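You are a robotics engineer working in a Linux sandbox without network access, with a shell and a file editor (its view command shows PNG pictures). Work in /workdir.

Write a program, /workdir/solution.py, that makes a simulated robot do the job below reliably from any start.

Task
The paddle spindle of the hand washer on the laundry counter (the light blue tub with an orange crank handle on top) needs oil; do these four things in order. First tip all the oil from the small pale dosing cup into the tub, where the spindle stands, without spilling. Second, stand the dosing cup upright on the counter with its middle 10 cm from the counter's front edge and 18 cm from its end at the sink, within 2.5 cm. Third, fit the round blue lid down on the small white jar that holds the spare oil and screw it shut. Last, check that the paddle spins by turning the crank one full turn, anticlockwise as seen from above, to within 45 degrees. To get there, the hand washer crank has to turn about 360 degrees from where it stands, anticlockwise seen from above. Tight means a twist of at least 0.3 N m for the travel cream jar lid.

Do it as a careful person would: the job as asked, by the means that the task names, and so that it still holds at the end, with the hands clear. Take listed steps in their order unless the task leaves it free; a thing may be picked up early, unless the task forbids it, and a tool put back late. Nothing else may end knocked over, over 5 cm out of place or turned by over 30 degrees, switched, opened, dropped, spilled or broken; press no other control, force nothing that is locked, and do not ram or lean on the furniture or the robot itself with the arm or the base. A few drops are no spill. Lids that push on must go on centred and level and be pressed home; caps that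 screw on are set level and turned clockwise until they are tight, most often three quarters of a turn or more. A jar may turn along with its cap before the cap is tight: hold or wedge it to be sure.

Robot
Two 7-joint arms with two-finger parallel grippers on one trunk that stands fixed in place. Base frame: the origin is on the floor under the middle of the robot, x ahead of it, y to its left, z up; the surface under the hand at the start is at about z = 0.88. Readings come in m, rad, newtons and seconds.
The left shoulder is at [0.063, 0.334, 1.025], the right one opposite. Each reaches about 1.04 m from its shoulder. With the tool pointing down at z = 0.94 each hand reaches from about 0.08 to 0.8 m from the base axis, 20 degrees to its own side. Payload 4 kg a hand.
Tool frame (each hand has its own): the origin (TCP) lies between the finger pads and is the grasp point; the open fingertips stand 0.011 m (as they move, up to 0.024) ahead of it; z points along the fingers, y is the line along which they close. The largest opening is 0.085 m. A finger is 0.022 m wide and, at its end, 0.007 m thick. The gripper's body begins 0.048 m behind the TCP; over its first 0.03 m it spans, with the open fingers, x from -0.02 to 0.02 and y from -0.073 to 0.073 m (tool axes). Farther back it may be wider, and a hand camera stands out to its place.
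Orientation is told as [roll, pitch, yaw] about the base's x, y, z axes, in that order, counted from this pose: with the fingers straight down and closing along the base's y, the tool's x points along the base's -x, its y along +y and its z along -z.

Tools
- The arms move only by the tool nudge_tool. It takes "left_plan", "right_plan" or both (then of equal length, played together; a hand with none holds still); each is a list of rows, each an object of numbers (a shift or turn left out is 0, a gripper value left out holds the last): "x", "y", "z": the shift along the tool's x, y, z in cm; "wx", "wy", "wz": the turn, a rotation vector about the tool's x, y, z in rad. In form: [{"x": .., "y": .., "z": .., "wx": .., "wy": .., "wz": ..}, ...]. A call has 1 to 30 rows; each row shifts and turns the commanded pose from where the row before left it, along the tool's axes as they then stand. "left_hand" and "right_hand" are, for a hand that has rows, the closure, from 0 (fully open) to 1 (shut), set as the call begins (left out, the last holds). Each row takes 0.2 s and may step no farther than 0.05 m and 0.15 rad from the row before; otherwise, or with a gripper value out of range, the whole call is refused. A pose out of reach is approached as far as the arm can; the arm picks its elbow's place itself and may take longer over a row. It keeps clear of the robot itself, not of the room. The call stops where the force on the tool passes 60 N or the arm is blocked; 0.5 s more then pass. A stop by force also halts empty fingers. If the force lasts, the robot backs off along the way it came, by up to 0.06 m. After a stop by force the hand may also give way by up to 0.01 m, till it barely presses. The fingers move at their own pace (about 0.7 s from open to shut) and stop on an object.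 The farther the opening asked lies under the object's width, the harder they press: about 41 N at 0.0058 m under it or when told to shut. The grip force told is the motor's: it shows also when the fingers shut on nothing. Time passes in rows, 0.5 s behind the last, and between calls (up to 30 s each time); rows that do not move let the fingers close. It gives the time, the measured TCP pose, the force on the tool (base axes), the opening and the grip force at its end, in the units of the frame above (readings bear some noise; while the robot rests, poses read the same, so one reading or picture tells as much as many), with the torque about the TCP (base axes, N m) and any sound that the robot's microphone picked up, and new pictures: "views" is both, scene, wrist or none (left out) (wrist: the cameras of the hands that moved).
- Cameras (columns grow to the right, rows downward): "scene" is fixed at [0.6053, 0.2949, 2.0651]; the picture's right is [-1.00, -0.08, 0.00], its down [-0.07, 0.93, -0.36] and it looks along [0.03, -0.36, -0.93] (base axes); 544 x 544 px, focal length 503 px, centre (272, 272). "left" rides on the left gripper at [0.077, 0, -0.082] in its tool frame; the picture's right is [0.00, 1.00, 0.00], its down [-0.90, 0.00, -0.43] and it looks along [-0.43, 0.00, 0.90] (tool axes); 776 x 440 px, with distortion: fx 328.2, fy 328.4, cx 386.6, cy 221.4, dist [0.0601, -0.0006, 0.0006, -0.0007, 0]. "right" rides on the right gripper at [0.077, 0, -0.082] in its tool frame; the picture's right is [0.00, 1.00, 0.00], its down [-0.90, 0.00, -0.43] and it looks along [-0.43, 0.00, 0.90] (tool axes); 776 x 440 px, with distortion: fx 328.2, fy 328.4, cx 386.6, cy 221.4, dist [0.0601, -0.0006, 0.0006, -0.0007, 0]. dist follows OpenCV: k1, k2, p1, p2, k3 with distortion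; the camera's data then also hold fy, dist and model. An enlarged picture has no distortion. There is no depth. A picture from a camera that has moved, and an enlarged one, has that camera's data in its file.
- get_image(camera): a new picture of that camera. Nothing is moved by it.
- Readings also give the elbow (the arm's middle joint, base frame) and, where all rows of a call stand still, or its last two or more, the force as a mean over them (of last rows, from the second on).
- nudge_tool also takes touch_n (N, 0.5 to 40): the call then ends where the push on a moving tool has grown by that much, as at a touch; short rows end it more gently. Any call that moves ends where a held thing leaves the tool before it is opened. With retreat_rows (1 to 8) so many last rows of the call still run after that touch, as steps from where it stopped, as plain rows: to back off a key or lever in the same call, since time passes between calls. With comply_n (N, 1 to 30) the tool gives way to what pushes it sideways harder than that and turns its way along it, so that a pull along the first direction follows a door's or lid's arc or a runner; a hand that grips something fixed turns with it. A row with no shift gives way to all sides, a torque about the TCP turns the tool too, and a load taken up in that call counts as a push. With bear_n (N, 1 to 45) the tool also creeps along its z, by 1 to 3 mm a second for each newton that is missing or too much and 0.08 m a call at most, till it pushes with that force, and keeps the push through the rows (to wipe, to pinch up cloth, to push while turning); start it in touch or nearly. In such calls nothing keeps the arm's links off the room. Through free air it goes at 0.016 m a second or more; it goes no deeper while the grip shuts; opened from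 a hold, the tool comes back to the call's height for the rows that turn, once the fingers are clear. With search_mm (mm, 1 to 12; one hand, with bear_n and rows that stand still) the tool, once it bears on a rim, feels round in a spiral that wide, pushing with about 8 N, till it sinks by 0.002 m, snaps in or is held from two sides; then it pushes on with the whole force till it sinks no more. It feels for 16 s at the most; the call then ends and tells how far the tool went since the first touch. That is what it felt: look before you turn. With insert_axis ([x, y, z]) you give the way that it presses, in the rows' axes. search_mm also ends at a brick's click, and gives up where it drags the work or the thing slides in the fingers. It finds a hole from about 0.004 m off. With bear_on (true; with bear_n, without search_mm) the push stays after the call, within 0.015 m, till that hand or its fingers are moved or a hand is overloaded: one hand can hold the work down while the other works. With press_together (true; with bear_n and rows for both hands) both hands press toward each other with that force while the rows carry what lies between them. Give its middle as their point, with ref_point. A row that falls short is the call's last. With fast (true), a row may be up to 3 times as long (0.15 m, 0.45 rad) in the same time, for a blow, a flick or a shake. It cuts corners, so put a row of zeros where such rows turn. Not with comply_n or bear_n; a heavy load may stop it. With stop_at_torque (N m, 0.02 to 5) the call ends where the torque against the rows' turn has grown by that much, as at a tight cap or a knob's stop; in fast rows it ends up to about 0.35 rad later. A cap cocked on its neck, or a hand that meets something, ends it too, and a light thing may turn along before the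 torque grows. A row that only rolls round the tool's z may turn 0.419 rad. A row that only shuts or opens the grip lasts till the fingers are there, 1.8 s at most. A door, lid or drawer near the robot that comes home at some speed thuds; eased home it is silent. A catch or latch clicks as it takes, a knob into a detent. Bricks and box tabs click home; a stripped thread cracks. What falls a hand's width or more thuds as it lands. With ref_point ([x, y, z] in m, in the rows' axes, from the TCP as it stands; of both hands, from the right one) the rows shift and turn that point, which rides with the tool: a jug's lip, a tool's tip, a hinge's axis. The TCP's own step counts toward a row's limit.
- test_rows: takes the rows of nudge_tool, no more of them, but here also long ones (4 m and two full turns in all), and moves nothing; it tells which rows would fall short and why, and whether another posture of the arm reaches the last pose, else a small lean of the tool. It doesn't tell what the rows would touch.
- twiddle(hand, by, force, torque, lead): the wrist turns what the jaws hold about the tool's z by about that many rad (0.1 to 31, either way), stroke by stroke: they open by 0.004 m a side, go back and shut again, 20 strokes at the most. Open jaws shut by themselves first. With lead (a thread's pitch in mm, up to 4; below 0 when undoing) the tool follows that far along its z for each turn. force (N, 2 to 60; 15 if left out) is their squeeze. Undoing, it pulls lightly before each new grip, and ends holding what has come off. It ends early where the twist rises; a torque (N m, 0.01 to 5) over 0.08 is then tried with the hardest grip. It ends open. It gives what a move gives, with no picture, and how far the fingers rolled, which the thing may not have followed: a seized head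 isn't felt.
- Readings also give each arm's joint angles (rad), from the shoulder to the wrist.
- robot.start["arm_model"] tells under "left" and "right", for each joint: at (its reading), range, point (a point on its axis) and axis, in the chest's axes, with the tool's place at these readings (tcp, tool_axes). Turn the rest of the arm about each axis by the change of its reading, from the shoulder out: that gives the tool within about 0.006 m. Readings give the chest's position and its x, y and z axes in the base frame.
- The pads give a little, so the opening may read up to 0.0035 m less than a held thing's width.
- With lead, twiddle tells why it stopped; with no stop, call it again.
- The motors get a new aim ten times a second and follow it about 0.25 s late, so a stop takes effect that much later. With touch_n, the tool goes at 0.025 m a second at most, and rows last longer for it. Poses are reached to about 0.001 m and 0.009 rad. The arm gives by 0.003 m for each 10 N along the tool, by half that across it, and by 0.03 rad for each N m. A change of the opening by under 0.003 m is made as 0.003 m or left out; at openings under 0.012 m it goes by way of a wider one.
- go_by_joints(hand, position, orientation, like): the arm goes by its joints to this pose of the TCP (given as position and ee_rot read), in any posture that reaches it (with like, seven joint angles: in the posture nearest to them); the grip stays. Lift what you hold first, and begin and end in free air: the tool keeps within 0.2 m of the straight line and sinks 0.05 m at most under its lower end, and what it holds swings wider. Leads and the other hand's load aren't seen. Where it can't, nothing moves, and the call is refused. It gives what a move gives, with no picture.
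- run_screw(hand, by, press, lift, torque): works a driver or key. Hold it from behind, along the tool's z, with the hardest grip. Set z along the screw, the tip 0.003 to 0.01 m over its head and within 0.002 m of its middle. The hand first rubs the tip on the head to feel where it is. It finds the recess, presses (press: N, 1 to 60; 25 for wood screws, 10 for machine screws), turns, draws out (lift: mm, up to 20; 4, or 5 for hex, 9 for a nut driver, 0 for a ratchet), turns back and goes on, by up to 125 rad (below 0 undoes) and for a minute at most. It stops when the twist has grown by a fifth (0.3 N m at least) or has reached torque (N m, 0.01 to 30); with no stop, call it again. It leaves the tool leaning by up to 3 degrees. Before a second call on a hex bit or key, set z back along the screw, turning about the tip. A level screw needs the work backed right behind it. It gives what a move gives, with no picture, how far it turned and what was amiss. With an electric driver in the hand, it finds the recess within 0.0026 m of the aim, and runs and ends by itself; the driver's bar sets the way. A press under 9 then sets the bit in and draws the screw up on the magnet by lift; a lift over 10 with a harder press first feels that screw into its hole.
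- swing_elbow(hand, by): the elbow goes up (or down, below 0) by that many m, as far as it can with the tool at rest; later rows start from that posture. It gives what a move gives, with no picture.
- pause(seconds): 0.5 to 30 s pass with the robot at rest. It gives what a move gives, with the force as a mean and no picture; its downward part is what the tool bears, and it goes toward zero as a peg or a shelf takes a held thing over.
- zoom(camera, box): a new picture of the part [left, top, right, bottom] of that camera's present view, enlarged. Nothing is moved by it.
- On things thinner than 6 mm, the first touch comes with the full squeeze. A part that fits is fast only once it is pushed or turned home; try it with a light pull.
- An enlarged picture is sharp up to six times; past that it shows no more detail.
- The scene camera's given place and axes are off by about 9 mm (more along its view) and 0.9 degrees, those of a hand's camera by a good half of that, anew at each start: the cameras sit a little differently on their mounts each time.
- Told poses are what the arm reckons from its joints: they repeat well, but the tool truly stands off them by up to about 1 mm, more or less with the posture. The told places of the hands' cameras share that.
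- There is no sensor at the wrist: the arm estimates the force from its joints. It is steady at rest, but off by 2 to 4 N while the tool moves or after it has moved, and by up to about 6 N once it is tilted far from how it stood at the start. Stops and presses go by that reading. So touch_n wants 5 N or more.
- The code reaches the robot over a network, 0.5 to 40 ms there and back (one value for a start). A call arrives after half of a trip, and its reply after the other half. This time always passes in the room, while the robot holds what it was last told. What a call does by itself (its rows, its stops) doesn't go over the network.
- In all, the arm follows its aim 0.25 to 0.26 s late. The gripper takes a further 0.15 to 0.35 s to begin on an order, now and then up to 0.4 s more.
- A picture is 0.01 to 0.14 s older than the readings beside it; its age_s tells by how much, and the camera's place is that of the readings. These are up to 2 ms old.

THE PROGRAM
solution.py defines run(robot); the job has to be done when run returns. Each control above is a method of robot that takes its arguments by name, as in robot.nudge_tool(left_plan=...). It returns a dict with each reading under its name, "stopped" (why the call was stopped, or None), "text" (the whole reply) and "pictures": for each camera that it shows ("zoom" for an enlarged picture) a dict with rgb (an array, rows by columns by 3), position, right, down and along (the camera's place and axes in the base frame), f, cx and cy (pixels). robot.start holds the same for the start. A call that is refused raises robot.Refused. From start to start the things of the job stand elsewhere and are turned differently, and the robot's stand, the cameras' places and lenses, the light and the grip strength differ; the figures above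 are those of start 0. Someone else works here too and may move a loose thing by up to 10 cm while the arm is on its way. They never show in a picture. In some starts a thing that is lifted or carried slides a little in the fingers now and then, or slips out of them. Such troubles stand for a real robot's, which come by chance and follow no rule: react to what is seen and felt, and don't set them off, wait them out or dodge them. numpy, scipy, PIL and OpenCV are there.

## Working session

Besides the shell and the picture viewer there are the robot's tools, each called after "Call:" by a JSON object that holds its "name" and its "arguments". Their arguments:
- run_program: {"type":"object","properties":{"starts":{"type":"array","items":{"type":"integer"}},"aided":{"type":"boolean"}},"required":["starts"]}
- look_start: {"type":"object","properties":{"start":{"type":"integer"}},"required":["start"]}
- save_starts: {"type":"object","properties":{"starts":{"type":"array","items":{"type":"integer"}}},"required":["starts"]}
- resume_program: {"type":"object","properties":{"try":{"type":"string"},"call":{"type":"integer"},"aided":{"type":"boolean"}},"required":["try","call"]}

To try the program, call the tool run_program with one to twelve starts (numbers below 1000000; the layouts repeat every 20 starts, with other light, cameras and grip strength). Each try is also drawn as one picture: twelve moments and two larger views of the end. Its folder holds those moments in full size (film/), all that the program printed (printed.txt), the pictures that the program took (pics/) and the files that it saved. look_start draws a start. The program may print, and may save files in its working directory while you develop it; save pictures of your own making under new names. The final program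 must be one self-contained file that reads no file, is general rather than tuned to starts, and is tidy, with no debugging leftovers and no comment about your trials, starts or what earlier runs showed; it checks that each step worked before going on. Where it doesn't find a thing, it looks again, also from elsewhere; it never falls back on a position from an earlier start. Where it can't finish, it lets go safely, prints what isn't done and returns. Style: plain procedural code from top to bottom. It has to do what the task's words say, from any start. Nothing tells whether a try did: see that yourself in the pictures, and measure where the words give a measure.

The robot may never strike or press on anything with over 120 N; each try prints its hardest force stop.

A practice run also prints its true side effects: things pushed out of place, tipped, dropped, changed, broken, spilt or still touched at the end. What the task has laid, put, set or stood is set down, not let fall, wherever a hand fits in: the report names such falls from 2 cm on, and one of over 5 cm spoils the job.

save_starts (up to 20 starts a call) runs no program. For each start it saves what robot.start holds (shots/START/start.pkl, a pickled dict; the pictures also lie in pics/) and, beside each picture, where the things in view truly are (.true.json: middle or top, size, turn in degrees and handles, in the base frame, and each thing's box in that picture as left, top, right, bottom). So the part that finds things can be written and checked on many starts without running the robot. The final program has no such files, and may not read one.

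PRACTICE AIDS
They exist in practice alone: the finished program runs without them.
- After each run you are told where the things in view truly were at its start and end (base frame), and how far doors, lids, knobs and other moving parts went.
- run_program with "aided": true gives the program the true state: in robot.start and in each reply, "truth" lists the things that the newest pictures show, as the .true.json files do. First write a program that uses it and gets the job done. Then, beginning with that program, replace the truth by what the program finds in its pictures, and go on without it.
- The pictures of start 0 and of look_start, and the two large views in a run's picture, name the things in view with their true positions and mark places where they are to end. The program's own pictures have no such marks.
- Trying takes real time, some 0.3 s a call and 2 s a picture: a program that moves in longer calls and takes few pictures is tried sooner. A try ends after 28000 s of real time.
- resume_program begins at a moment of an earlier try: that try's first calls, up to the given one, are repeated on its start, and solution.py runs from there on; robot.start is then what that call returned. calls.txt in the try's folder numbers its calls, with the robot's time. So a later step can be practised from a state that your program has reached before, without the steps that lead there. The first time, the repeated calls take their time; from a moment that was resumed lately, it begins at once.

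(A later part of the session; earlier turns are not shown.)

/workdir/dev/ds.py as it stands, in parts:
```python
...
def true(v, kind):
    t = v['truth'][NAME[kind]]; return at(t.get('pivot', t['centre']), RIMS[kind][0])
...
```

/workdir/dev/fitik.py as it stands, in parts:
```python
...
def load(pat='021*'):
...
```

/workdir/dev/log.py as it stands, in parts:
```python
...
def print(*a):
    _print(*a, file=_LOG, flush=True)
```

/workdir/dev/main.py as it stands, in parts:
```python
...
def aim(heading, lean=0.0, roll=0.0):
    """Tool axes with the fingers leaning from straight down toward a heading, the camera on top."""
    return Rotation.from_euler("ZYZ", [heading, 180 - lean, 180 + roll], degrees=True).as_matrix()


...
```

Call:
{"name": "run_program", "arguments": {"starts": [210,211,212,213,214,215,216,217,218,219]}}

```text
start 210: the program ran to its end; ended at 302 s after 126 calls; force stops 0; side effects: none; picture: runs/072_start210/film.png
truly, at the start (base frame, m): dosing cup middle [0.307, -0.211, 0.908], turned -138.0 degrees; hand washer middle [0.677, -0.219, 0.98], turned 71.0 degrees; laundry counter top [0.428, 0.38, 0.88], turned -90.0 degrees; travel cream jar middle [0.344, 0.339, 0.903], turned 165.0 degrees; hand washer crank middle [0.702, -0.227, 1.028], turned to 0.0 degrees (shut 0.0, open 360.0); blue sock middle [0.428, 0.085, 0.883], its own corners [[0.478, 0.161, 0.883], [0.419, 0.184, 0.883], [0.35, 0.018, 0.883], [0.406, -0.029, 0.883]], 100% lying open; scouring sponge middle [0.4, -0.32, 0.896]; travel cream jar lid middle [0.58, 0.06, 0.886], turned 90.0 degrees
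truly, at the end (base frame, m): dosing cup middle [0.378, -0.186, 0.908], turned -132.0 degrees; hand washer middle [0.647, -0.225, 0.98], turned 74.0 degrees; laundry counter top [0.428, 0.38, 0.88], turned -90.0 degrees; travel cream jar middle [0.348, 0.339, 0.903], turned 158.0 degrees; hand washer crank middle [0.672, -0.233, 1.028], turned to 357.2 degrees (shut 0.0, open 360.0); travel cream jar lid middle [0.348, 0.339, 0.924], turned -159.0 degrees; red sock middle [0.536, 0.304, 0.883], its own corners [[0.557, 0.392, 0.883], [0.494, 0.394, 0.883], [0.486, 0.214, 0.883], [0.555, 0.189, 0.883]], 100% lying open; green flannel middle [0.437, 0.553, 0.883], its own corners [[0.575, 0.411, 0.886], [0.581, 0.67, 0.888], [0.317, 0.684, 0.883], [0.309, 0.424, 0.883]], 100% lying open; canvas shoe middle [0.7, 0.48, 0.943], turned 98.0 degrees; laundry soap bar middle [0.66, 0.17, 0.893], turned 90.0 degrees; mould remover spray trigger middle [0.867, 0.0, 1.105], turned to -0.0 degrees (shut 0.0, open 20.0); blue sock middle [0.428, 0.085, 0.883], its own corners [[0.478, 0.161, 0.883], [0.419, 0.184, 0.883], [0.35, 0.018, 0.883], [0.406, -0.029, 0.883]], 100% lying open
truly, parts that move: hand washer crank turns from 0 (shut) to 360 (open) degrees: 0 at the start, -0.8 to 357.2 on the way, 357.2 at the end; tap spout turns from 0 (shut) to 60 (open) degrees: 0 at the start, 0 to 0 on the way, 0 at the end; mould remover spray trigger turns from 0 (shut) to 20 (open) degrees: -0 at the start, -0 to -0 on the way, -0 at the end; hot tap turns from 0 (shut) to 85 (open) degrees: 0 at the start, 0 to 0 on the way, 0 at the end
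Done: pour the oil into the tub.
Done: stand the cup at its place.
Done: screw the lid on the jar.
Done: turn the crank once.

start 211: the program ran to its end; ended at 279 s after 118 calls; force stops 0; side effects: none; picture: runs/072_start211/film.png
truly, at the start (base frame, m): dosing cup middle [0.354, 0.142, 0.908], turned 63.0 degrees; hand washer middle [0.666, -0.233, 0.98], turned -178.0 degrees; laundry counter top [0.428, 0.38, 0.88], turned -90.0 degrees; travel cream jar middle [0.328, 0.29, 0.903], turned 89.0 degrees; hand washer crank middle [0.665, -0.207, 1.028], turned to -0.0 degrees (shut 0.0, open 360.0); blue sock middle [0.428, 0.085, 0.883], its own corners [[0.477, 0.161, 0.883], [0.419, 0.184, 0.883], [0.35, 0.018, 0.883], [0.406, -0.029, 0.883]], 100% lying open; scouring sponge middle [0.4, -0.32, 0.896]; red sock middle [0.536, 0.304, 0.883], its own corners [[0.557, 0.392, 0.883], [0.494, 0.394, 0.883], [0.486, 0.215, 0.883], [0.555, 0.189, 0.883]], 100% lying open; travel cream jar lid middle [0.58, 0.06, 0.886], turned 90.0 degrees
truly, at the end (base frame, m): dosing cup middle [0.381, -0.187, 0.908], turned -58.0 degrees; hand washer middle [0.666, -0.234, 0.98], turned -177.0 degrees; laundry counter top [0.428, 0.38, 0.88], turned -90.0 degrees; travel cream jar middle [0.329, 0.289, 0.903], turned 83.0 degrees; hand washer crank middle [0.665, -0.207, 1.028], turned to 358.6 degrees (shut 0.0, open 360.0); red sock middle [0.536, 0.304, 0.883], its own corners [[0.557, 0.392, 0.883], [0.494, 0.394, 0.883], [0.486, 0.215, 0.883], [0.555, 0.189, 0.883]], 100% lying open; green flannel middle [0.437, 0.553, 0.883], its own corners [[0.574, 0.411, 0.886], [0.581, 0.671, 0.888], [0.317, 0.685, 0.883], [0.309,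 0.425, 0.883]], 100% lying open; travel cream jar lid middle [0.329, 0.289, 0.924], turned -168.0 degrees; canvas shoe middle [0.7, 0.48, 0.943], turned 98.0 degrees; laundry soap bar middle [0.66, 0.17, 0.893], turned 90.0 degrees; mould remover spray trigger middle [0.867, 0.0, 1.105], turned to -0.0 degrees (shut 0.0, open 20.0); blue sock middle [0.428, 0.085, 0.883], its own corners [[0.477, 0.161, 0.883], [0.419, 0.184, 0.883], [0.35, 0.018, 0.883], [0.406, -0.029, 0.883]], 100% lying open
truly, parts that move: hand washer crank turns from 0 (shut) to 360 (open) degrees: -0 at the start, -0.1 to 358.6 on the way, 358.6 at the end; tap spout turns from 0 (shut) to 60 (open) degrees: 0 at the start, 0 to 0 on the way, 0 at the end; mould remover spray trigger turns from 0 (shut) to 20 (open) degrees: -0 at the start, -0 to -0 on the way, -0 at the end; top middle laundry counter drawer slides from 0 (shut) to 380 (open) mm: 0 at the start, 0 to 0 on the way, 0 at the end; hot tap turns from 0 (shut) to 85 (open) degrees: 0 at the start, 0 to 0 on the way, 0 at the end
Done: pour the oil into the tub.
Done: stand the cup at its place.
Done: screw the lid on the jar.
Done: turn the crank once.

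start 212: the program ran to its end; ended at 288 s after 119 calls; force stops 0; side effects: none; picture: runs/072_start212/film.png
truly, at the start (base frame, m): dosing cup middle [0.461, 0.0, 0.908], turned -19.0 degrees; hand washer middle [0.736, -0.18, 0.98], turned -150.0 degrees; laundry counter top [0.478, 0.43, 0.88], turned -90.0 degrees; travel cream jar middle [0.386, 0.382, 0.903], turned 106.0 degrees; hand washer crank middle [0.723, -0.157, 1.028], turned to -0.0 degrees (shut 0.0, open 360.0); scouring sponge middle [0.45, -0.27, 0.896]; blue sock middle [0.478, 0.135, 0.883], its own corners [[0.528, 0.211, 0.883], [0.469, 0.234, 0.883], [0.4, 0.068, 0.883], [0.456, 0.023, 0.881]], 100% lying open
truly, at the end (base frame, m): dosing cup middle [0.43, -0.139, 0.908], turned -27.0 degrees; hand washer middle [0.734, -0.178, 0.98], turned -149.0 degrees; laundry counter top [0.478, 0.43, 0.88], turned -90.0 degrees; travel cream jar middle [0.387, 0.381, 0.903], turned 100.0 degrees; hand washer crank middle [0.721, -0.155, 1.028], turned to 358.4 degrees (shut 0.0, open 360.0); travel cream jar lid middle [0.387, 0.381, 0.924], turned -157.0 degrees; red sock middle [0.586, 0.354, 0.883], its own corners [[0.607, 0.442, 0.883], [0.544, 0.444, 0.883], [0.536, 0.264, 0.883], [0.605, 0.239, 0.883]], 100% lying open; green flannel middle [0.487, 0.603, 0.883], its own corners [[0.625, 0.461, 0.886], [0.631, 0.72, 0.888], [0.367, 0.734, 0.883], [0.359, 0.474, 0.883]], 100% lying open; canvas shoe middle [0.75, 0.53, 0.943], turned 98.0 degrees; laundry soap bar middle [0.71, 0.22, 0.893], turned 90.0 degrees; mould remover spray trigger middle [0.917, 0.05, 1.105], turned to -0.0 degrees (shut 0.0, open 20.0); blue sock middle [0.478, 0.135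, 0.883], its own corners [[0.528, 0.211, 0.883], [0.469, 0.234, 0.883], [0.4, 0.068, 0.883], [0.456, 0.021, 0.883]], 100% lying open
truly, parts that move: hand washer crank turns from 0 (shut) to 360 (open) degrees: -0 at the start, -0.1 to 358.4 on the way, 358.4 at the end; tap spout turns from 0 (shut) to 60 (open) degrees: 0 at the start, 0 to 0 on the way, 0 at the end; mould remover spray trigger turns from 0 (shut) to 20 (open) degrees: -0 at the start, -0 to -0 on the way, -0 at the end; hot tap turns from 0 (shut) to 85 (open) degrees: 0 at the start, 0 to 0 on the way, 0 at the end
Done: pour the oil into the tub.
Done: stand the cup at its place.
Done: screw the lid on the jar.
Done: turn the crank once.

start 213: the program ran to its end; ended at 306 s after 126 calls; force stops 0; side effects: none; picture: runs/072_start213/film.png
truly, at the start (base frame, m): dosing cup middle [0.399, -0.04, 0.908], turned -20.0 degrees; hand washer middle [0.682, -0.169, 0.98], turned -7.0 degrees; laundry counter top [0.378, 0.43, 0.88], turned -90.0 degrees; travel cream jar middle [0.304, 0.367, 0.903], turned 26.0 degrees; hand washer crank middle [0.679, -0.196, 1.028], turned to -0.0 degrees (shut 0.0, open 360.0); scouring sponge middle [0.35, -0.27, 0.896]; blue sock middle [0.378, 0.135, 0.883], its own corners [[0.428, 0.211, 0.883], [0.369, 0.234, 0.883], [0.3, 0.068, 0.883], [0.356, 0.021, 0.883]], 100% lying open; travel cream jar lid middle [0.53, 0.11, 0.886], turned 90.0 degrees; red sock middle [0.486, 0.354, 0.883], its own corners [[0.507, 0.442, 0.883], [0.444, 0.444, 0.883], [0.436, 0.264, 0.883], [0.505, 0.239, 0.883]], 100% lying open
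truly, at the end (base frame, m): dosing cup middle [0.331, -0.142, 0.908], turned -23.0 degrees; hand washer middle [0.656, -0.094, 0.98], turned -5.0 degrees; laundry counter top [0.378, 0.43, 0.88], turned -90.0 degrees; travel cream jar middle [0.306, 0.367, 0.903], turned 21.0 degrees; hand washer crank middle [0.654, -0.12, 1.028], turned to 359.4 degrees (shut 0.0, open 360.0); red sock middle [0.486, 0.354, 0.883], its own corners [[0.507, 0.442, 0.883], [0.444, 0.444, 0.883], [0.436, 0.264, 0.883], [0.505, 0.239, 0.883]], 100% lying open; travel cream jar lid middle [0.306, 0.367, 0.924], turned -143.0 degrees; canvas shoe middle [0.65, 0.53, 0.943], turned 98.0 degrees; mould remover spray trigger middle [0.817, 0.05, 1.105], turned to -0.0 degrees (shut 0.0, open 20.0); green flannel middle [0.387, 0.603, 0.883], its own corners [[0.525, 0.461, 0.886], [0.531, 0.72, 0.888], [0.267, 0.734, 0.883], [0.259, 0.474, 0.883]], 100% lying open; laundry soap bar middle [0.61, 0.22, 0.893], turned 90.0 degrees; scrubbing brush middle [0.73, 0.217, 0.922], turned 95.0 degrees; mould remover spray middle [0.78, 0.05, 1.015], turned -180.0 degrees; blue sock middle [0.378, 0.135, 0.883], its own corners [[0.428, 0.211, 0.883], [0.369, 0.234, 0.883], [0.3, 0.068, 0.883], [0.356, 0.021, 0.883]], 100% lying open
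truly, parts that move: hand washer crank turns from 0 (shut) to 360 (open) degrees: -0 at the start, -0 to 359.4 on the way, 359.4 at the end; mould remover spray trigger turns from 0 (shut) to 20 (open) degrees: -0 at the start, -0 to -0 on the way, -0 at the end; tap spout turns from 0 (shut) to 60 (open) degrees: 0 at the start, 0 to 0 on the way, 0 at the end
Done: pour the oil into the tub.
Done: stand the cup at its place.
Done: screw the lid on the jar.
Done: turn the crank once.

start 214: the program ran to its end; ended at 289 s after 120 calls; force stops 0; side effects: none; picture: runs/072_start214/film.png
truly, at the start (base frame, m): dosing cup middle [0.336, 0.062, 0.908], turned 25.0 degrees; hand washer middle [0.621, -0.263, 0.98], turned -86.0 degrees; laundry counter top [0.428, 0.33, 0.88], turned -90.0 degrees; travel cream jar middle [0.318, 0.185, 0.903], turned -114.0 degrees; hand washer crank middle [0.594, -0.265, 1.028], turned to 0.0 degrees (shut 0.0, open 360.0); blue sock middle [0.428, 0.035, 0.883], its own corners [[0.477, 0.111, 0.883], [0.419, 0.134, 0.883], [0.35, -0.032, 0.883], [0.406, -0.079, 0.883]], 100% lying open; scouring sponge middle [0.4, -0.37, 0.896]; travel cream jar lid middle [0.58, 0.01, 0.886], turned 90.0 degrees
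truly, at the end (base frame, m): dosing cup middle [0.378, -0.238, 0.908], turned -86.0 degrees; hand washer middle [0.617, -0.261, 0.98], turned -85.0 degrees; laundry counter top [0.428, 0.33, 0.88], turned -90.0 degrees; travel cream jar middle [0.317, 0.176, 0.903], turned -141.0 degrees; hand washer crank middle [0.59, -0.263, 1.028], turned to 359.0 degrees (shut 0.0, open 360.0); green flannel middle [0.437, 0.503, 0.883], its own corners [[0.574, 0.361, 0.886], [0.581, 0.621, 0.888], [0.317, 0.635, 0.883], [0.309, 0.375, 0.883]], 100% lying open; canvas shoe middle [0.7, 0.43, 0.943], turned 98.0 degrees; red sock middle [0.536, 0.254, 0.883], its own corners [[0.557, 0.342, 0.883], [0.494, 0.344, 0.883], [0.486, 0.165, 0.883], [0.555, 0.139, 0.883]], 100% lying open; travel cream jar lid middle [0.317, 0.176, 0.924], turned 155.0 degrees; laundry soap bar middle [0.66, 0.12, 0.893], turned 90.0 degrees; scouring sponge middle [0.4, -0.37, 0.896]; mould remover spray trigger middle [0.867, -0.05, 1.105], turned to -0.0 degrees (shut 0.0, open 20.0)
truly, parts that move: hand washer crank turns from 0 (shut) to 360 (open) degrees: 0 at the start, -1.2 to 359 on the way, 359 at the end; mould remover spray trigger turns from 0 (shut) to 20 (open) degrees: -0 at the start, -0 to -0 on the way, -0 at the end; top middle laundry counter drawer slides from 0 (shut) to 380 (open) mm: 0 at the start, 0 to 0 on the way, 0 at the end; tap spout turns from 0 (shut) to 60 (open) degrees: 0 at the start, 0 to 0 on the way, 0 at the end
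Done: pour the oil into the tub.
Done: stand the cup at its place.
Done: screw the lid on the jar.
Done: turn the crank once.

start 215: the program ran to its end; ended at 342 s after 142 calls; force stops 0; side effects: none; picture: runs/072_start215/film.png
truly, at the start (base frame, m): dosing cup middle [0.499, 0.162, 0.909], turned -49.0 degrees; hand washer middle [0.665, -0.163, 0.98], turned 166.0 degrees; laundry counter top [0.428, 0.43, 0.88], turned -90.0 degrees; travel cream jar middle [0.304, 0.348, 0.903], turned -17.0 degrees; hand washer crank middle [0.672, -0.138, 1.028], turned to 0.0 degrees (shut 0.0, open 360.0); blue sock middle [0.428, 0.135, 0.883], its own corners [[0.477, 0.21, 0.883], [0.419, 0.234, 0.883], [0.35, 0.068, 0.883], [0.407, 0.021, 0.883]], 100% lying open; scouring sponge middle [0.4, -0.27, 0.896]; travel cream jar lid middle [0.58, 0.11, 0.886], turned 90.0 degrees
truly, at the end (base frame, m): dosing cup middle [0.378, -0.137, 0.908], turned -44.0 degrees; hand washer middle [0.665, -0.162, 0.98], turned 167.0 degrees; laundry counter top [0.428, 0.43, 0.88], turned -90.0 degrees; travel cream jar middle [0.306, 0.347, 0.903], turned -26.0 degrees; hand washer crank middle [0.671, -0.136, 1.028], turned to 362.1 degrees (shut 0.0, open 360.0); red sock middle [0.536, 0.354, 0.883], its own corners [[0.557, 0.442, 0.883], [0.494, 0.444, 0.883], [0.486, 0.264, 0.883], [0.555, 0.239, 0.883]], 100% lying open; travel cream jar lid middle [0.306, 0.347, 0.924], turned -162.0 degrees; canvas shoe middle [0.7, 0.53, 0.943], turned 98.0 degrees; green flannel middle [0.437, 0.603, 0.883], its own corners [[0.575, 0.461, 0.886], [0.581, 0.72, 0.888], [0.317, 0.734, 0.883], [0.309, 0.474, 0.883]], 100% lying open; laundry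 soap bar middle [0.66, 0.22, 0.893], turned 90.0 degrees; mould remover spray trigger middle [0.867, 0.05, 1.105], turned to -0.0 degrees (shut 0.0, open 20.0); blue sock middle [0.43, 0.133, 0.883], its own corners [[0.48, 0.206, 0.883], [0.422, 0.232, 0.883], [0.355, 0.063, 0.883], [0.414, 0.019, 0.883]], 100% lying open; scrubbing brush middle [0.78, 0.217, 0.922], turned 95.0 degrees
truly, parts that move: hand washer crank turns from 0 (shut) to 360 (open) degrees: 0 at the start, -0.2 to 362.1 on the way, 362.1 at the end; mould remover spray trigger turns from 0 (shut) to 20 (open) degrees: -0 at the start, -0 to -0 on the way, -0 at the end; tap spout turns from 0 (shut) to 60 (open) degrees: 0 at the start, 0 to 0 on the way, 0 at the end; top middle laundry counter drawer slides from 0 (shut) to 380 (open) mm: 0 at the start, 0 to 0 on the way, 0 at the end
Done: pour the oil into the tub.
Done: stand the cup at its place.
Done: screw the lid on the jar.
Done: turn the crank once.

start 216: the program ran to its end; ended at 300 s after 126 calls; force stops 0; side effects: none; picture: runs/072_start216/film.png
truly, at the start (base frame, m): dosing cup middle [0.261, -0.15, 0.908], turned -37.0 degrees; hand washer middle [0.577, -0.286, 0.98], turned 71.0 degrees; laundry counter top [0.378, 0.33, 0.88], turned -90.0 degrees; travel cream jar middle [0.346, 0.315, 0.903], turned 21.0 degrees; hand washer crank middle [0.602, -0.295, 1.028], turned to -0.0 degrees (shut 0.0, open 360.0); scouring sponge middle [0.35, -0.37, 0.896]; blue sock middle [0.378, 0.035, 0.883], its own corners [[0.427, 0.111, 0.883], [0.369, 0.134, 0.883], [0.3, -0.032, 0.883], [0.356, -0.079, 0.883]], 100% lying open; travel cream jar lid middle [0.53, 0.01, 0.886],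 turned 90.0 degrees; red sock middle [0.486, 0.254, 0.883], its own corners [[0.507, 0.342, 0.883], [0.444, 0.344, 0.883], [0.436, 0.165, 0.883], [0.505, 0.139, 0.883]], 100% lying open
truly, at the end (base frame, m): dosing cup middle [0.33, -0.238, 0.908], turned -35.0 degrees; hand washer middle [0.603, -0.273, 0.98], turned 72.0 degrees; laundry counter top [0.378, 0.33, 0.88], turned -90.0 degrees; travel cream jar middle [0.348, 0.315, 0.903], turned 14.0 degrees; hand washer crank middle [0.628, -0.281, 1.028], turned to 358.7 degrees (shut 0.0, open 360.0); canvas shoe middle [0.65, 0.43, 0.943], turned 98.0 degrees; travel cream jar lid middle [0.348, 0.315, 0.925], turned -154.0 degrees; green flannel middle [0.387, 0.503, 0.883], its own corners [[0.524, 0.361, 0.886], [0.531, 0.621, 0.888], [0.267, 0.635, 0.883], [0.259, 0.375, 0.883]], 100% lying open; red sock middle [0.486, 0.254, 0.883], its own corners [[0.507, 0.342, 0.883], [0.444, 0.344, 0.883], [0.436, 0.165, 0.883], [0.505, 0.139, 0.883]], 100% lying open; mould remover spray trigger middle [0.817, -0.05, 1.105], turned to -0.0 degrees (shut 0.0, open 20.0); laundry soap bar middle [0.61, 0.12, 0.893], turned 90.0 degrees
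truly, parts that move: hand washer crank turns from 0 (shut) to 360 (open) degrees: -0 at the start, -0 to 358.9 on the way, 358.7 at the end; tap spout turns from 0 (shut) to 60 (open) degrees: 0 at the start, 0 to 0 on the way, 0 at the end; right laundry counter door turns from 0 (shut) to 100 (open) degrees: 0 at the start, 0 to 0 on the way, 0 at the end; mould remover spray trigger turns from 0 (shut) to 20 (open) degrees: -0 at the start, -0 to -0 on the way, -0 at the end; hot tap turns from 0 (shut) to 85 (open) degrees: 0 at the start, 0 to 0 on the way, 0 at the end
Done: pour the oil into the tub.
Done: stand the cup at its place.
Done: screw the lid on the jar.
Done: turn the crank once.

start 217: the program ran to its end; ended at 318 s after 131 calls; force stops 0; side effects: none; picture: runs/072_start217/film.png
truly, at the start (base frame, m): dosing cup middle [0.469, -0.09, 0.908], turned -83.0 degrees; hand washer middle [0.686, -0.176, 0.98], turned -89.0 degrees; laundry counter top [0.378, 0.38, 0.88], turned -90.0 degrees; travel cream jar middle [0.293, 0.273, 0.903], turned 122.0 degrees; hand washer crank middle [0.659, -0.176, 1.028], turned to -0.0 degrees (shut 0.0, open 360.0); blue sock middle [0.378, 0.085, 0.883], its own corners [[0.428, 0.161, 0.883], [0.369, 0.184, 0.883], [0.3, 0.018, 0.883], [0.356, -0.029, 0.883]], 100% lying open; scouring sponge middle [0.35, -0.32, 0.896]; travel cream jar lid middle [0.53, 0.06, 0.886], turned 90.0 degrees; red sock middle [0.486, 0.304, 0.883], its own corners [[0.507, 0.392, 0.883], [0.444, 0.394, 0.883], [0.436, 0.214, 0.883], [0.505, 0.189, 0.883]], 100% lying open; laundry soap bar middle [0.61, 0.17, 0.893], turned 90.0 degrees
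truly, at the end (base frame, m): dosing cup middle [0.33, -0.186, 0.908], turned -101.0 degrees; hand washer middle [0.686, -0.173, 0.98], turned -89.0 degrees; laundry counter top [0.378, 0.38, 0.88], turned -90.0 degrees; travel cream jar middle [0.295, 0.273, 0.903], turned 116.0 degrees; hand washer crank middle [0.659, -0.174, 1.028], turned to 361.4 degrees (shut 0.0, open 360.0); canvas shoe middle [0.65, 0.48, 0.943], turned 98.0 degrees; red sock middle [0.486, 0.304, 0.883], its own corners [[0.507, 0.392, 0.883], [0.444, 0.394, 0.883], [0.436, 0.214, 0.883], [0.505, 0.189, 0.883]], 100% lying open; green flannel middle [0.387, 0.553, 0.883], its own corners [[0.525, 0.411, 0.886], [0.531, 0.67, 0.888], [0.267, 0.684, 0.883], [0.259, 0.424, 0.883]], 100% lying open; mould remover spray trigger middle [0.817, 0.0, 1.105], turned to -0.0 degrees (shut 0.0, open 20.0); travel cream jar lid middle [0.295, 0.273, 0.924], turned -170.0 degrees; laundry soap bar middle [0.61, 0.17, 0.893], turned 90.0 degrees; mould remover spray middle [0.78, 0.0, 1.015], turned -180.0 degrees; scrubbing brush middle [0.73, 0.167, 0.922], turned 95.0 degrees
truly, parts that move: hand washer crank turns from 0 (shut) to 360 (open) degrees: -0 at the start, -0.2 to 361.5 on the way, 361.4 at the end; mould remover spray trigger turns from 0 (shut) to 20 (open) degrees: -0 at the start, -0 to -0 on the way, -0 at the end; tap spout turns from 0 (shut) to 60 (open) degrees: 0 at the start, 0 to 0 on the way, 0 at the end
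Done: pour the oil into the tub.
Done: stand the cup at its place.
Done: screw the lid on the jar.
Done: turn the crank once.

start 218: the program ran to its end; ended at 279 s after 118 calls; force stops 0; side effects: none; picture: runs/072_start218/film.png
truly, at the start (base frame, m): dosing cup middle [0.254, 0.143, 0.908], turned 167.0 degrees; hand washer middle [0.62, -0.261, 0.98], turned -96.0 degrees; laundry counter top [0.378, 0.38, 0.88], turned -90.0 degrees; travel cream jar middle [0.363, 0.299, 0.903], turned 40.0 degrees; hand washer crank middle [0.593, -0.258, 1.028], turned to 0.0 degrees (shut 0.0, open 360.0); blue sock middle [0.378, 0.085, 0.883], its own corners [[0.428, 0.161, 0.883], [0.369, 0.184, 0.883], [0.3, 0.018, 0.883], [0.356, -0.029, 0.883]], 100% lying open; scouring sponge middle [0.35, -0.32, 0.896]; travel cream jar lid middle [0.53, 0.06, 0.886], turned 90.0 degrees; red sock middle [0.486, 0.304, 0.883], its own corners [[0.507, 0.392, 0.883], [0.444, 0.394, 0.883], [0.436, 0.214, 0.883], [0.505, 0.189, 0.883]], 100% lying open; laundry soap bar middle [0.61, 0.17, 0.893], turned 90.0 degrees
truly, at the end (base frame, m): dosing cup middle [0.33, -0.189, 0.908], turned -163.0 degrees; hand washer middle [0.62, -0.261, 0.98], turned -95.0 degrees; laundry counter top [0.378, 0.38, 0.88], turned -90.0 degrees; travel cream jar middle [0.366, 0.299, 0.903], turned 36.0 degrees; hand washer crank middle [0.593, -0.257, 1.028], turned to 358.0 degrees (shut 0.0, open 360.0); travel cream jar lid middle [0.366, 0.299, 0.924], turned -161.0 degrees; canvas shoe middle [0.65, 0.48, 0.943], turned 98.0 degrees; red sock middle [0.486, 0.304, 0.883], its own corners [[0.507, 0.392, 0.883], [0.444, 0.394, 0.883], [0.436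, 0.214, 0.883], [0.505, 0.189, 0.883]], 100% lying open; green flannel middle [0.387, 0.553, 0.883], its own corners [[0.525, 0.411, 0.886], [0.531, 0.67, 0.888], [0.267, 0.684, 0.883], [0.259, 0.424, 0.883]], 100% lying open; laundry soap bar middle [0.61, 0.17, 0.893], turned 90.0 degrees; scrubbing brush middle [0.73, 0.167, 0.922], turned 95.0 degrees; mould remover spray trigger middle [0.817, 0.0, 1.105], turned to -0.0 degrees (shut 0.0, open 20.0); scouring sponge middle [0.35, -0.32, 0.896]
truly, parts that move: hand washer crank turns from 0 (shut) to 360 (open) degrees: 0 at the start, -1.3 to 358 on the way, 358 at the end; mould remover spray trigger turns from 0 (shut) to 20 (open) degrees: -0 at the start, -0 to -0 on the way, -0 at the end; tap spout turns from 0 (shut) to 60 (open) degrees: 0 at the start, 0 to 0 on the way, 0 at the end; hot tap turns from 0 (shut) to 85 (open) degrees: 0 at the start, 0 to 0 on the way, 0 at the end
Done: pour the oil into the tub.
Done: stand the cup at its place.
Done: screw the lid on the jar.
Done: turn the crank once.

start 219: the program ran to its end; ended at 350 s after 141 calls; force stops 0; side effects: none; picture: runs/072_start219/film.png
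truly, at the start (base frame, m): dosing cup middle [0.455, 0.09, 0.908], turned 13.0 degrees; hand washer middle [0.546, -0.204, 0.98], turned 92.0 degrees; laundry counter top [0.378, 0.43, 0.88], turned -90.0 degrees; travel cream jar middle [0.266, 0.291, 0.903], turned 135.0 degrees; hand washer crank middle [0.573, -0.203, 1.028], turned to 0.0 degrees (shut 0.0, open 360.0); blue sock middle [0.378, 0.135, 0.883], its own corners [[0.428, 0.211, 0.883], [0.369, 0.234, 0.883], [0.3, 0.068, 0.883], [0.356, 0.021, 0.883]], 100% lying open; scouring sponge middle [0.35, -0.27, 0.896]; travel cream jar lid middle [0.53, 0.11, 0.886], turned 90.0 degrees; red sock middle [0.486, 0.354, 0.883], its own corners [[0.507, 0.442, 0.883], [0.444, 0.444, 0.883], [0.436, 0.264, 0.883], [0.505, 0.239, 0.883]], 100% lying open
truly, at the end (base frame, m): dosing cup middle [0.33, -0.14, 0.908], turned 42.0 degrees; hand washer middle [0.545, -0.207, 0.98], turned 94.0 degrees; laundry counter top [0.378, 0.43, 0.88], turned -90.0 degrees; travel cream jar middle [0.269, 0.287, 0.903], turned 128.0 degrees; hand washer crank middle [0.572, -0.205, 1.028], turned to 361.8 degrees (shut 0.0, open 360.0); red sock middle [0.486, 0.354, 0.883], its own corners [[0.507, 0.442, 0.883], [0.444, 0.444, 0.883], [0.436, 0.264, 0.883], [0.505, 0.239, 0.883]], 100% lying open; canvas shoe middle [0.65, 0.53, 0.943], turned 98.0 degrees; laundry soap bar middle [0.61, 0.22, 0.893], turned 90.0 degrees; green flannel middle [0.387, 0.603, 0.883], its own corners [[0.525, 0.461, 0.886], [0.531, 0.72, 0.888], [0.267, 0.734, 0.883], [0.259, 0.474, 0.883]], 100% lying open; travel cream jar lid middle [0.269, 0.287, 0.924], turned -173.0 degrees; scrubbing brush middle [0.73, 0.217, 0.922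], turned 95.0 degrees; blue sock middle [0.378, 0.134, 0.883], its own corners [[0.428, 0.21, 0.883], [0.369, 0.234, 0.883], [0.3, 0.068, 0.883], [0.356, 0.02, 0.883]], 100% lying open; scouring sponge middle [0.35, -0.27, 0.896]
truly, parts that move: hand washer crank turns from 0 (shut) to 360 (open) degrees: 0 at the start, -0.4 to 361.8 on the way, 361.8 at the end; tap spout turns from 0 (shut) to 60 (open) degrees: 0 at the start, 0 to 0 on the way, 0 at the end; top middle laundry counter drawer slides from 0 (shut) to 380 (open) mm: 0 at the start, 0 to 0 on the way, 0 at the end
Done: pour the oil into the tub.
Done: stand the cup at its place.
Done: screw the lid on the jar.
Done: turn the crank once.
```

View /workdir/runs/072_start213/film.png

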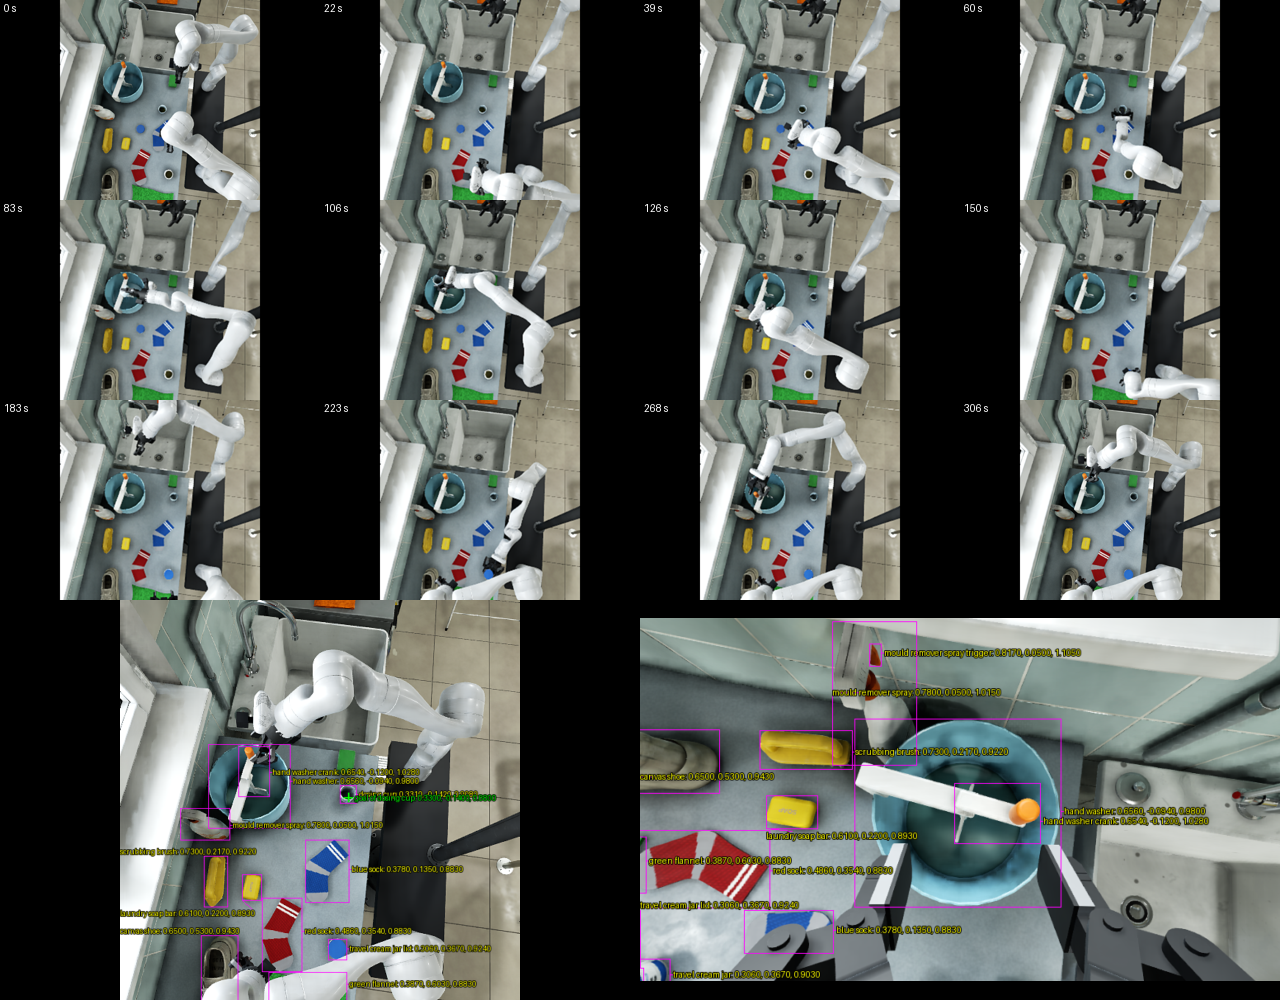

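```bash
cd /workdir/runs; ls 072_start213 072_start213/pics | head -80; cut -c1-170 072_start213/calls.txt | sed -n 1,60p
```

```text
072_start213:
calls.txt
film
film.png
pics
printed.txt
solution.py

072_start213/pics:
000_left.json
000_left.png
000_right.json
000_right.png
000_scene.json
000_scene.png
002_left.json
002_left.png
002_right.json
002_right.png
005_left.json
005_left.png
005_right.json
005_right.png
007_left.json
007_left.png
007_right.json
007_right.png
009_left.json
009_left.png
009_right.json
009_right.png
012_left.json
012_left.png
012_right.json
012_right.png
022_right.json
022_right.png
026_right.json
026_right.png
033_right.json
033_right.png
034_left.json
034_left.png
039_left.json
039_left.png
043_right.json
043_right.png
048_right.json
048_right.png
059_left.json
059_left.png
066_left.json
066_left.png
073_right.json
073_right.png
075_left.json
075_left.png
079_left.json
079_left.png
083_left.json
083_left.png
097_left.json
097_left.png
122_right.json
122_right.png
129_right.json
129_right.png
158_right.json
158_right.png
1 3.2 s nudge_tool
2 3.9 s nudge_tool
3 6.5 s nudge_tool
4 7.3 s nudge_tool
5 8.8 s nudge_tool
6 9.5 s nudge_tool
7 11.1 s nudge_tool
8 11.9 s nudge_tool
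9 13.9 s nudge_tool
10 14.6 s nudge_tool
11 22.4 s nudge_tool
12 25.8 s nudge_tool
13 27.1 s go_by_joints
14 27.8 s nudge_tool
15 31.2 s nudge_tool
16 33.4 s swing_elbow
17 34.1 s nudge_tool
18 39.1 s nudge_tool
19 42.5 s nudge_tool
20 43.2 s nudge_tool
21 46.6 s nudge_tool
22 47.3 s nudge_tool
23 50.8 s nudge_tool
24 53.6 s swing_elbow
25 54.4 s nudge_tool
26 55.2 s nudge_tool
27 56.3 s nudge_tool
28 57.1 s nudge_tool
29 59.8 s nudge_tool
30 60.5 s nudge_tool
31 62.4 s nudge_tool
32 68.1 s nudge_tool
33 68.8 s nudge_tool
34 70.8 s nudge_tool
35 73.3 s swing_elbow
36 75.8 s nudge_tool
37 76.6 s nudge_tool
38 83.2 s nudge_tool
39 87.7 s nudge_tool
40 92.3 s pause
41 98.8 s nudge_tool
42 103.5 s nudge_tool
43 105.9 s nudge_tool
44 106.6 s nudge_tool
45 112.1 s nudge_tool
46 115.3 s nudge_tool
47 117.4 s nudge_tool
48 119.2 s nudge_tool
49 119.9 s nudge_tool
50 123.4 s nudge_tool
51 124.8 s go_by_joints
52 125.5 s nudge_tool
53 130.1 s nudge_tool
54 131.4 s swing_elbow
55 132.1 s nudge_tool
56 132.9 s nudge_tool
57 134.3 s nudge_tool
58 135.4 s nudge_tool
59 137.1 s nudge_tool
60 137.9 s nudge_tool
```

```bash
cd /workdir; cat > dev/check_end.py <<'EOF'
import glob, json, sys, numpy as np, cv2, re, os
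from PIL import Image, ImageDraw
tiles=[]
for d in sorted(glob.glob('runs/07[12]_start2*')):
    lefts=sorted(glob.glob(d+'/pics/*_left.json'))
    rows=[]
    for f in lefts:
        j=json.load(open(f))
        rows.append((f,j))
    if d.endswith('200'): print(rows[0][1].keys())
    # pictures of the held cup: camera high and leaning
    print(d, [(os.path.basename(f)[:3], round(j['position'][2],2)) for f,j in rows][6:])
EOF
python3 dev/check_end.py
```

```text
dict_keys(['position', 'right', 'down', 'along', 'f', 'cx', 'cy', 'fy', 'dist', 'model', 'age_s'])
runs/071_start200 [('023', 1.11), ('028', 1.02), ('048', 1.31), ('055', 1.11), ('064', 1.07), ('068', 0.98), ('072', 1.06), ('086', 1.1)]
runs/071_start201 [('023', 1.11), ('028', 1.02), ('048', 1.31), ('055', 1.11), ('064', 1.07), ('068', 0.98), ('072', 1.06), ('086', 1.1)]
runs/071_start202 [('023', 1.11), ('028', 1.02), ('048', 1.31), ('055', 1.11), ('064', 1.07), ('069', 0.98), ('072', 1.06), ('086', 1.1)]
runs/071_start203 [('023', 1.11), ('028', 1.02), ('048', 1.31), ('054', 1.11), ('063', 1.07), ('068', 0.98), ('072', 1.06), ('085', 1.1)]
runs/071_start204 [('023', 1.11), ('028', 1.02), ('048', 1.31), ('054', 1.11), ('063', 1.07), ('068', 0.98), ('072', 1.06), ('086', 1.1)]
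runs/071_start205 [('023', 1.11), ('028', 1.02), ('048', 1.31), ('054', 1.11), ('063', 1.07), ('068', 0.98), ('072', 1.06), ('086', 1.1)]
runs/071_start206 [('023', 1.11), ('028', 1.02), ('048', 1.31), ('054', 1.11), ('063', 1.07), ('067', 0.98), ('071', 1.06), ('085', 1.1)]
runs/071_start207 [('034', 1.11), ('039', 1.02), ('059', 1.31), ('065', 1.11), ('074', 1.07), ('079', 0.98), ('082', 1.06), ('096', 1.1)]
runs/071_start208 [('023', 1.12), ('028', 1.03), ('081', 1.31), ('087', 1.11), ('095', 1.07), ('100', 0.98), ('103', 1.06), ('116', 1.1)]
runs/071_start209 [('023', 1.12), ('028', 1.03), ('080', 1.31), ('086', 1.11), ('094', 1.07), ('098', 0.98), ('102', 1.06), ('115', 1.1)]
runs/072_start210 [('034', 1.11), ('039', 1.02), ('059', 1.31), ('065', 1.11), ('074', 1.07), ('078', 0.98), ('082', 1.06), ('096', 1.1)]
runs/072_start211 [('023', 1.11), ('028', 1.02), ('048', 1.31), ('054', 1.11), ('063', 1.07), ('068', 0.98), ('072', 1.06), ('086', 1.1)]
runs/072_start212 [('023', 1.11), ('028', 1.02), ('048', 1.31), ('054', 1.11), ('063', 1.07), ('068', 0.98), ('071', 1.06), ('085', 1.1)]
runs/072_start213 [('034', 1.11), ('039', 1.02), ('059', 1.31), ('066', 1.11), ('075', 1.07), ('079', 0.98), ('083', 1.06), ('097', 1.1)]
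runs/072_start214 [('023', 1.11), ('028', 1.02), ('048', 1.31), ('054', 1.11), ('063', 1.07), ('067', 0.98), ('071', 1.06), ('085', 1.1)]
runs/072_start215 [('022', 1.12), ('027', 1.03), ('080', 1.31), ('086', 1.11), ('094', 1.07), ('099', 0.98), ('102', 1.06), ('115', 1.1)]
runs/072_start216 [('034', 1.11), ('039', 1.02), ('059', 1.31), ('065', 1.11), ('074', 1.07), ('078', 0.98), ('082', 1.06), ('096', 1.1)]
runs/072_start217 [('023', 1.11), ('028', 1.02), ('048', 1.31), ('066', 1.31), ('072', 1.11), ('081', 1.07), ('085', 0.98), ('089', 1.06), ('102', 1.1)]
runs/072_start218 [('023', 1.11), ('028', 1.02), ('048', 1.31), ('055', 1.11), ('064', 1.07), ('068', 0.98), ('072', 1.06), ('086', 1.1)]
runs/072_start219 [('023', 1.12), ('028', 1.03), ('079', 1.31), ('085', 1.11), ('093', 1.07), ('098', 0.98), ('101', 1.06), ('114', 1.1)]
```

```bash
cd /workdir; ls runs/072_start210/film; python3 - <<'EOF'
from PIL import Image, ImageDraw
import glob
W=Image.new('RGB',(6*250,2*250))
for r,s in enumerate((210,216)):
    fs=sorted(glob.glob(f'runs/072_start{s}/film/*'))
    print([f.split('/')[-1] for f in fs])
    for c,i in enumerate((0,1,2,3,8,11)):
        im=Image.open(fs[i]).convert('RGB').crop((70,100,330,360)).resize((250,250))
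        ImageDraw.Draw(im).text((3,3),f"{s} {fs[i].split('/')[-1]}",fill=(255,0,0))
        W.paste(im,(c*250,r*250))
W.save('dev/tub_moves.png')
EOF
```

```text
00_0s.png
01_29s.png
02_48s.png
03_69s.png
04_89s.png
05_112s.png
06_127s.png
07_150s.png
08_179s.png
09_213s.png
10_254s.png
11_302s.png
['00_0s.png', '01_29s.png', '02_48s.png', '03_69s.png', '04_89s.png', '05_112s.png', '06_127s.png', '07_150s.png', '08_179s.png', '09_213s.png', '10_254s.png', '11_302s.png']
['00_0s.png', '01_24s.png', '02_42s.png', '03_63s.png', '04_84s.png', '05_106s.png', '06_122s.png', '07_145s.png', '08_174s.png', '09_207s.png', '10_250s.png', '11_300s.png']
```

```bash
cd /workdir; cat > dev/check_end.py <<'EOF'
import glob, json, os
from PIL import Image, ImageDraw
tiles=[]
for d in sorted(glob.glob('runs/07[12]_start2*')):
    rows=[(f,json.load(open(f))) for f in sorted(glob.glob(d+'/pics/*_left.json'))][6:]
    for f,j in rows:
        if j['position'][2]>1.28:
            im=Image.open(f[:-5]+'.png').convert('RGB').crop((267,150,507,390)).resize((200,200))
            ImageDraw.Draw(im).text((3,3),d[-3:]+' '+os.path.basename(f)[:3],fill=(255,0,0))
            tiles.append(im)
W=Image.new('RGB',(7*200,3*200))
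for i,t in enumerate(tiles): W.paste(t,(i%7*200,i//7*200))
W.save('dev/cups_after.png')
EOF
python3 dev/check_end.py
```

```text
(no output)
```

View /workdir/dev/cups_after.png

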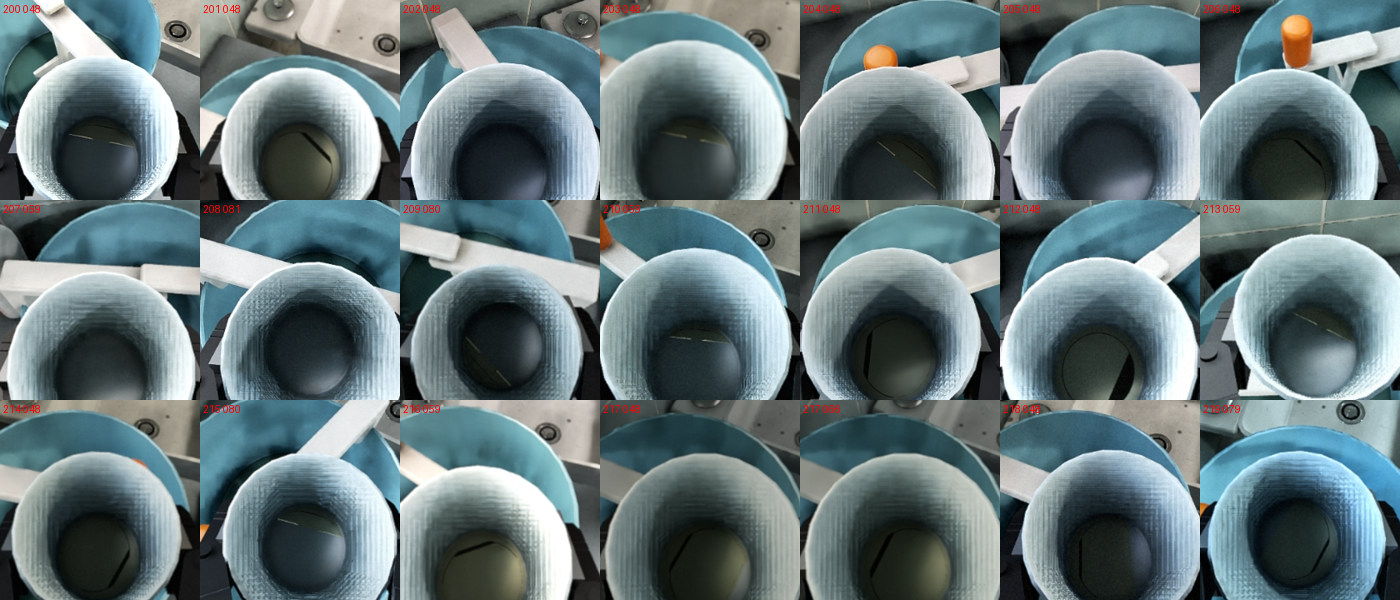

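View /workdir/dev/tub_moves.png

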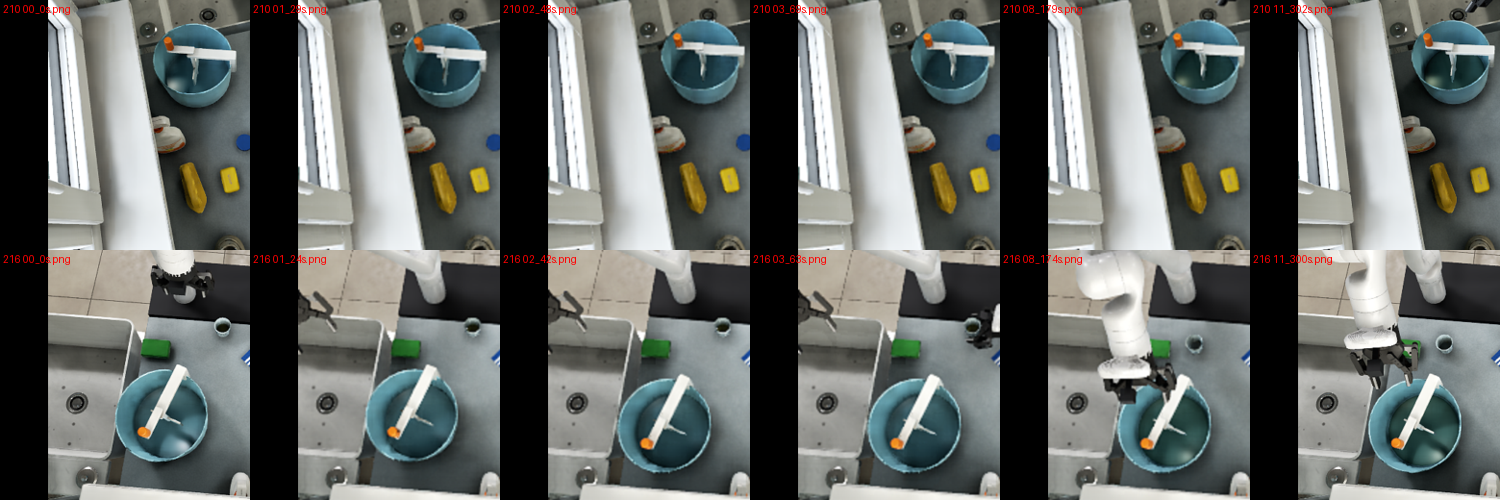

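```bash
cd /workdir; cat > dev/check_end2.py <<'EOF'
import glob, json, os, sys
from PIL import Image, ImageDraw
starts=[202,205,213,201,216,217]
W=Image.new('RGB',(6*260,3*260))
for c,s in enumerate(starts):
    d,=glob.glob(f'runs/07[12]_start{s}')
    rows=[(f,json.load(open(f))) for f in sorted(glob.glob(d+'/pics/*_left.json'))][6:]
    k=max(i for i,(f,j) in enumerate(rows) if j['position'][2]>1.28)
    for r,(i,box) in enumerate(((1,(267,150,507,390)),(k,(267,150,507,390)),(k+1,(307,220,467,380)))):
        f=rows[i][0]
        im=Image.open(f[:-5]+'.png').convert('RGB').crop(box).resize((260,260))
        ImageDraw.Draw(im).text((3,3),d[-3:]+' '+os.path.basename(f)[:3],fill=(255,0,0))
        W.paste(im,(c*260,r*260))
W.save('dev/cups_cmp.png')
EOF
python3 dev/check_end2.py; grep -rl -i "ml\b" runs/*/printed.txt | head; python3 - <<'EOF'
import sys; sys.path.insert(0,'/workdir/dev')
import numpy as np, main as m
for lean in (55,45,38):
    axis=m.aim(0,lean).T@m.UP
    print(lean,[round(np.degrees(np.arccos((m.aim(0,lean+s*(121-1.6*lean),s*137)@axis)[2]))) for s in np.linspace(0,1,11)])
EOF
ls shots | head -3; python3 -c "
import json,glob
f=glob.glob('/workdir/shots/0/pics/*scene*.true.json')[0]
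for t in json.load(open(f)) if isinstance(json.load(open(f)),list) else [json.load(open(f))]: print(str(t)[:600])" | head -20
```

```text
55 [0, 12, 24, 37, 49, 62, 75, 88, 101, 113, 125]
0
1
10
{'time_s': 0.0, 'things': [{'name': 'dosing cup', 'centre': [0.375, -0.196, 0.908], 'size': [0.056, 0.056, 0.055], 'yaw': -148.0, 'tilt': 0, 'foot_top_z': [0.88, 0.935], 'box': [368, 252, 392, 278]}, {'name': 'hand washer', 'centre': [0.714, -0.296, 0.98], 'size': [0.26, 0.269, 0.2], 'yaw': 69.0, 'tilt': 0, 'foot_top_z': [0.88, 1.08], 'box': [185, 150, 298, 268]}, {'name': 'laundry counter', 'top': [0.478, 0.33, 0.88], 'size': [1.4, 0.24], 'yaw': -90.0}, {'name': 'travel cream jar', 'centre': [0.38, 0.288, 0.903], 'size': [0.056, 0.056, 0.047], 'yaw': 10.0, 'tilt': 0, 'foot_top_z': [0.88, 0.92<stdin>:5: RuntimeWarning: invalid value encountered in arccos
Traceback (most recent call last):
  File "<stdin>", line 5, in <module>
ValueError: cannot convert float NaN to integer
```

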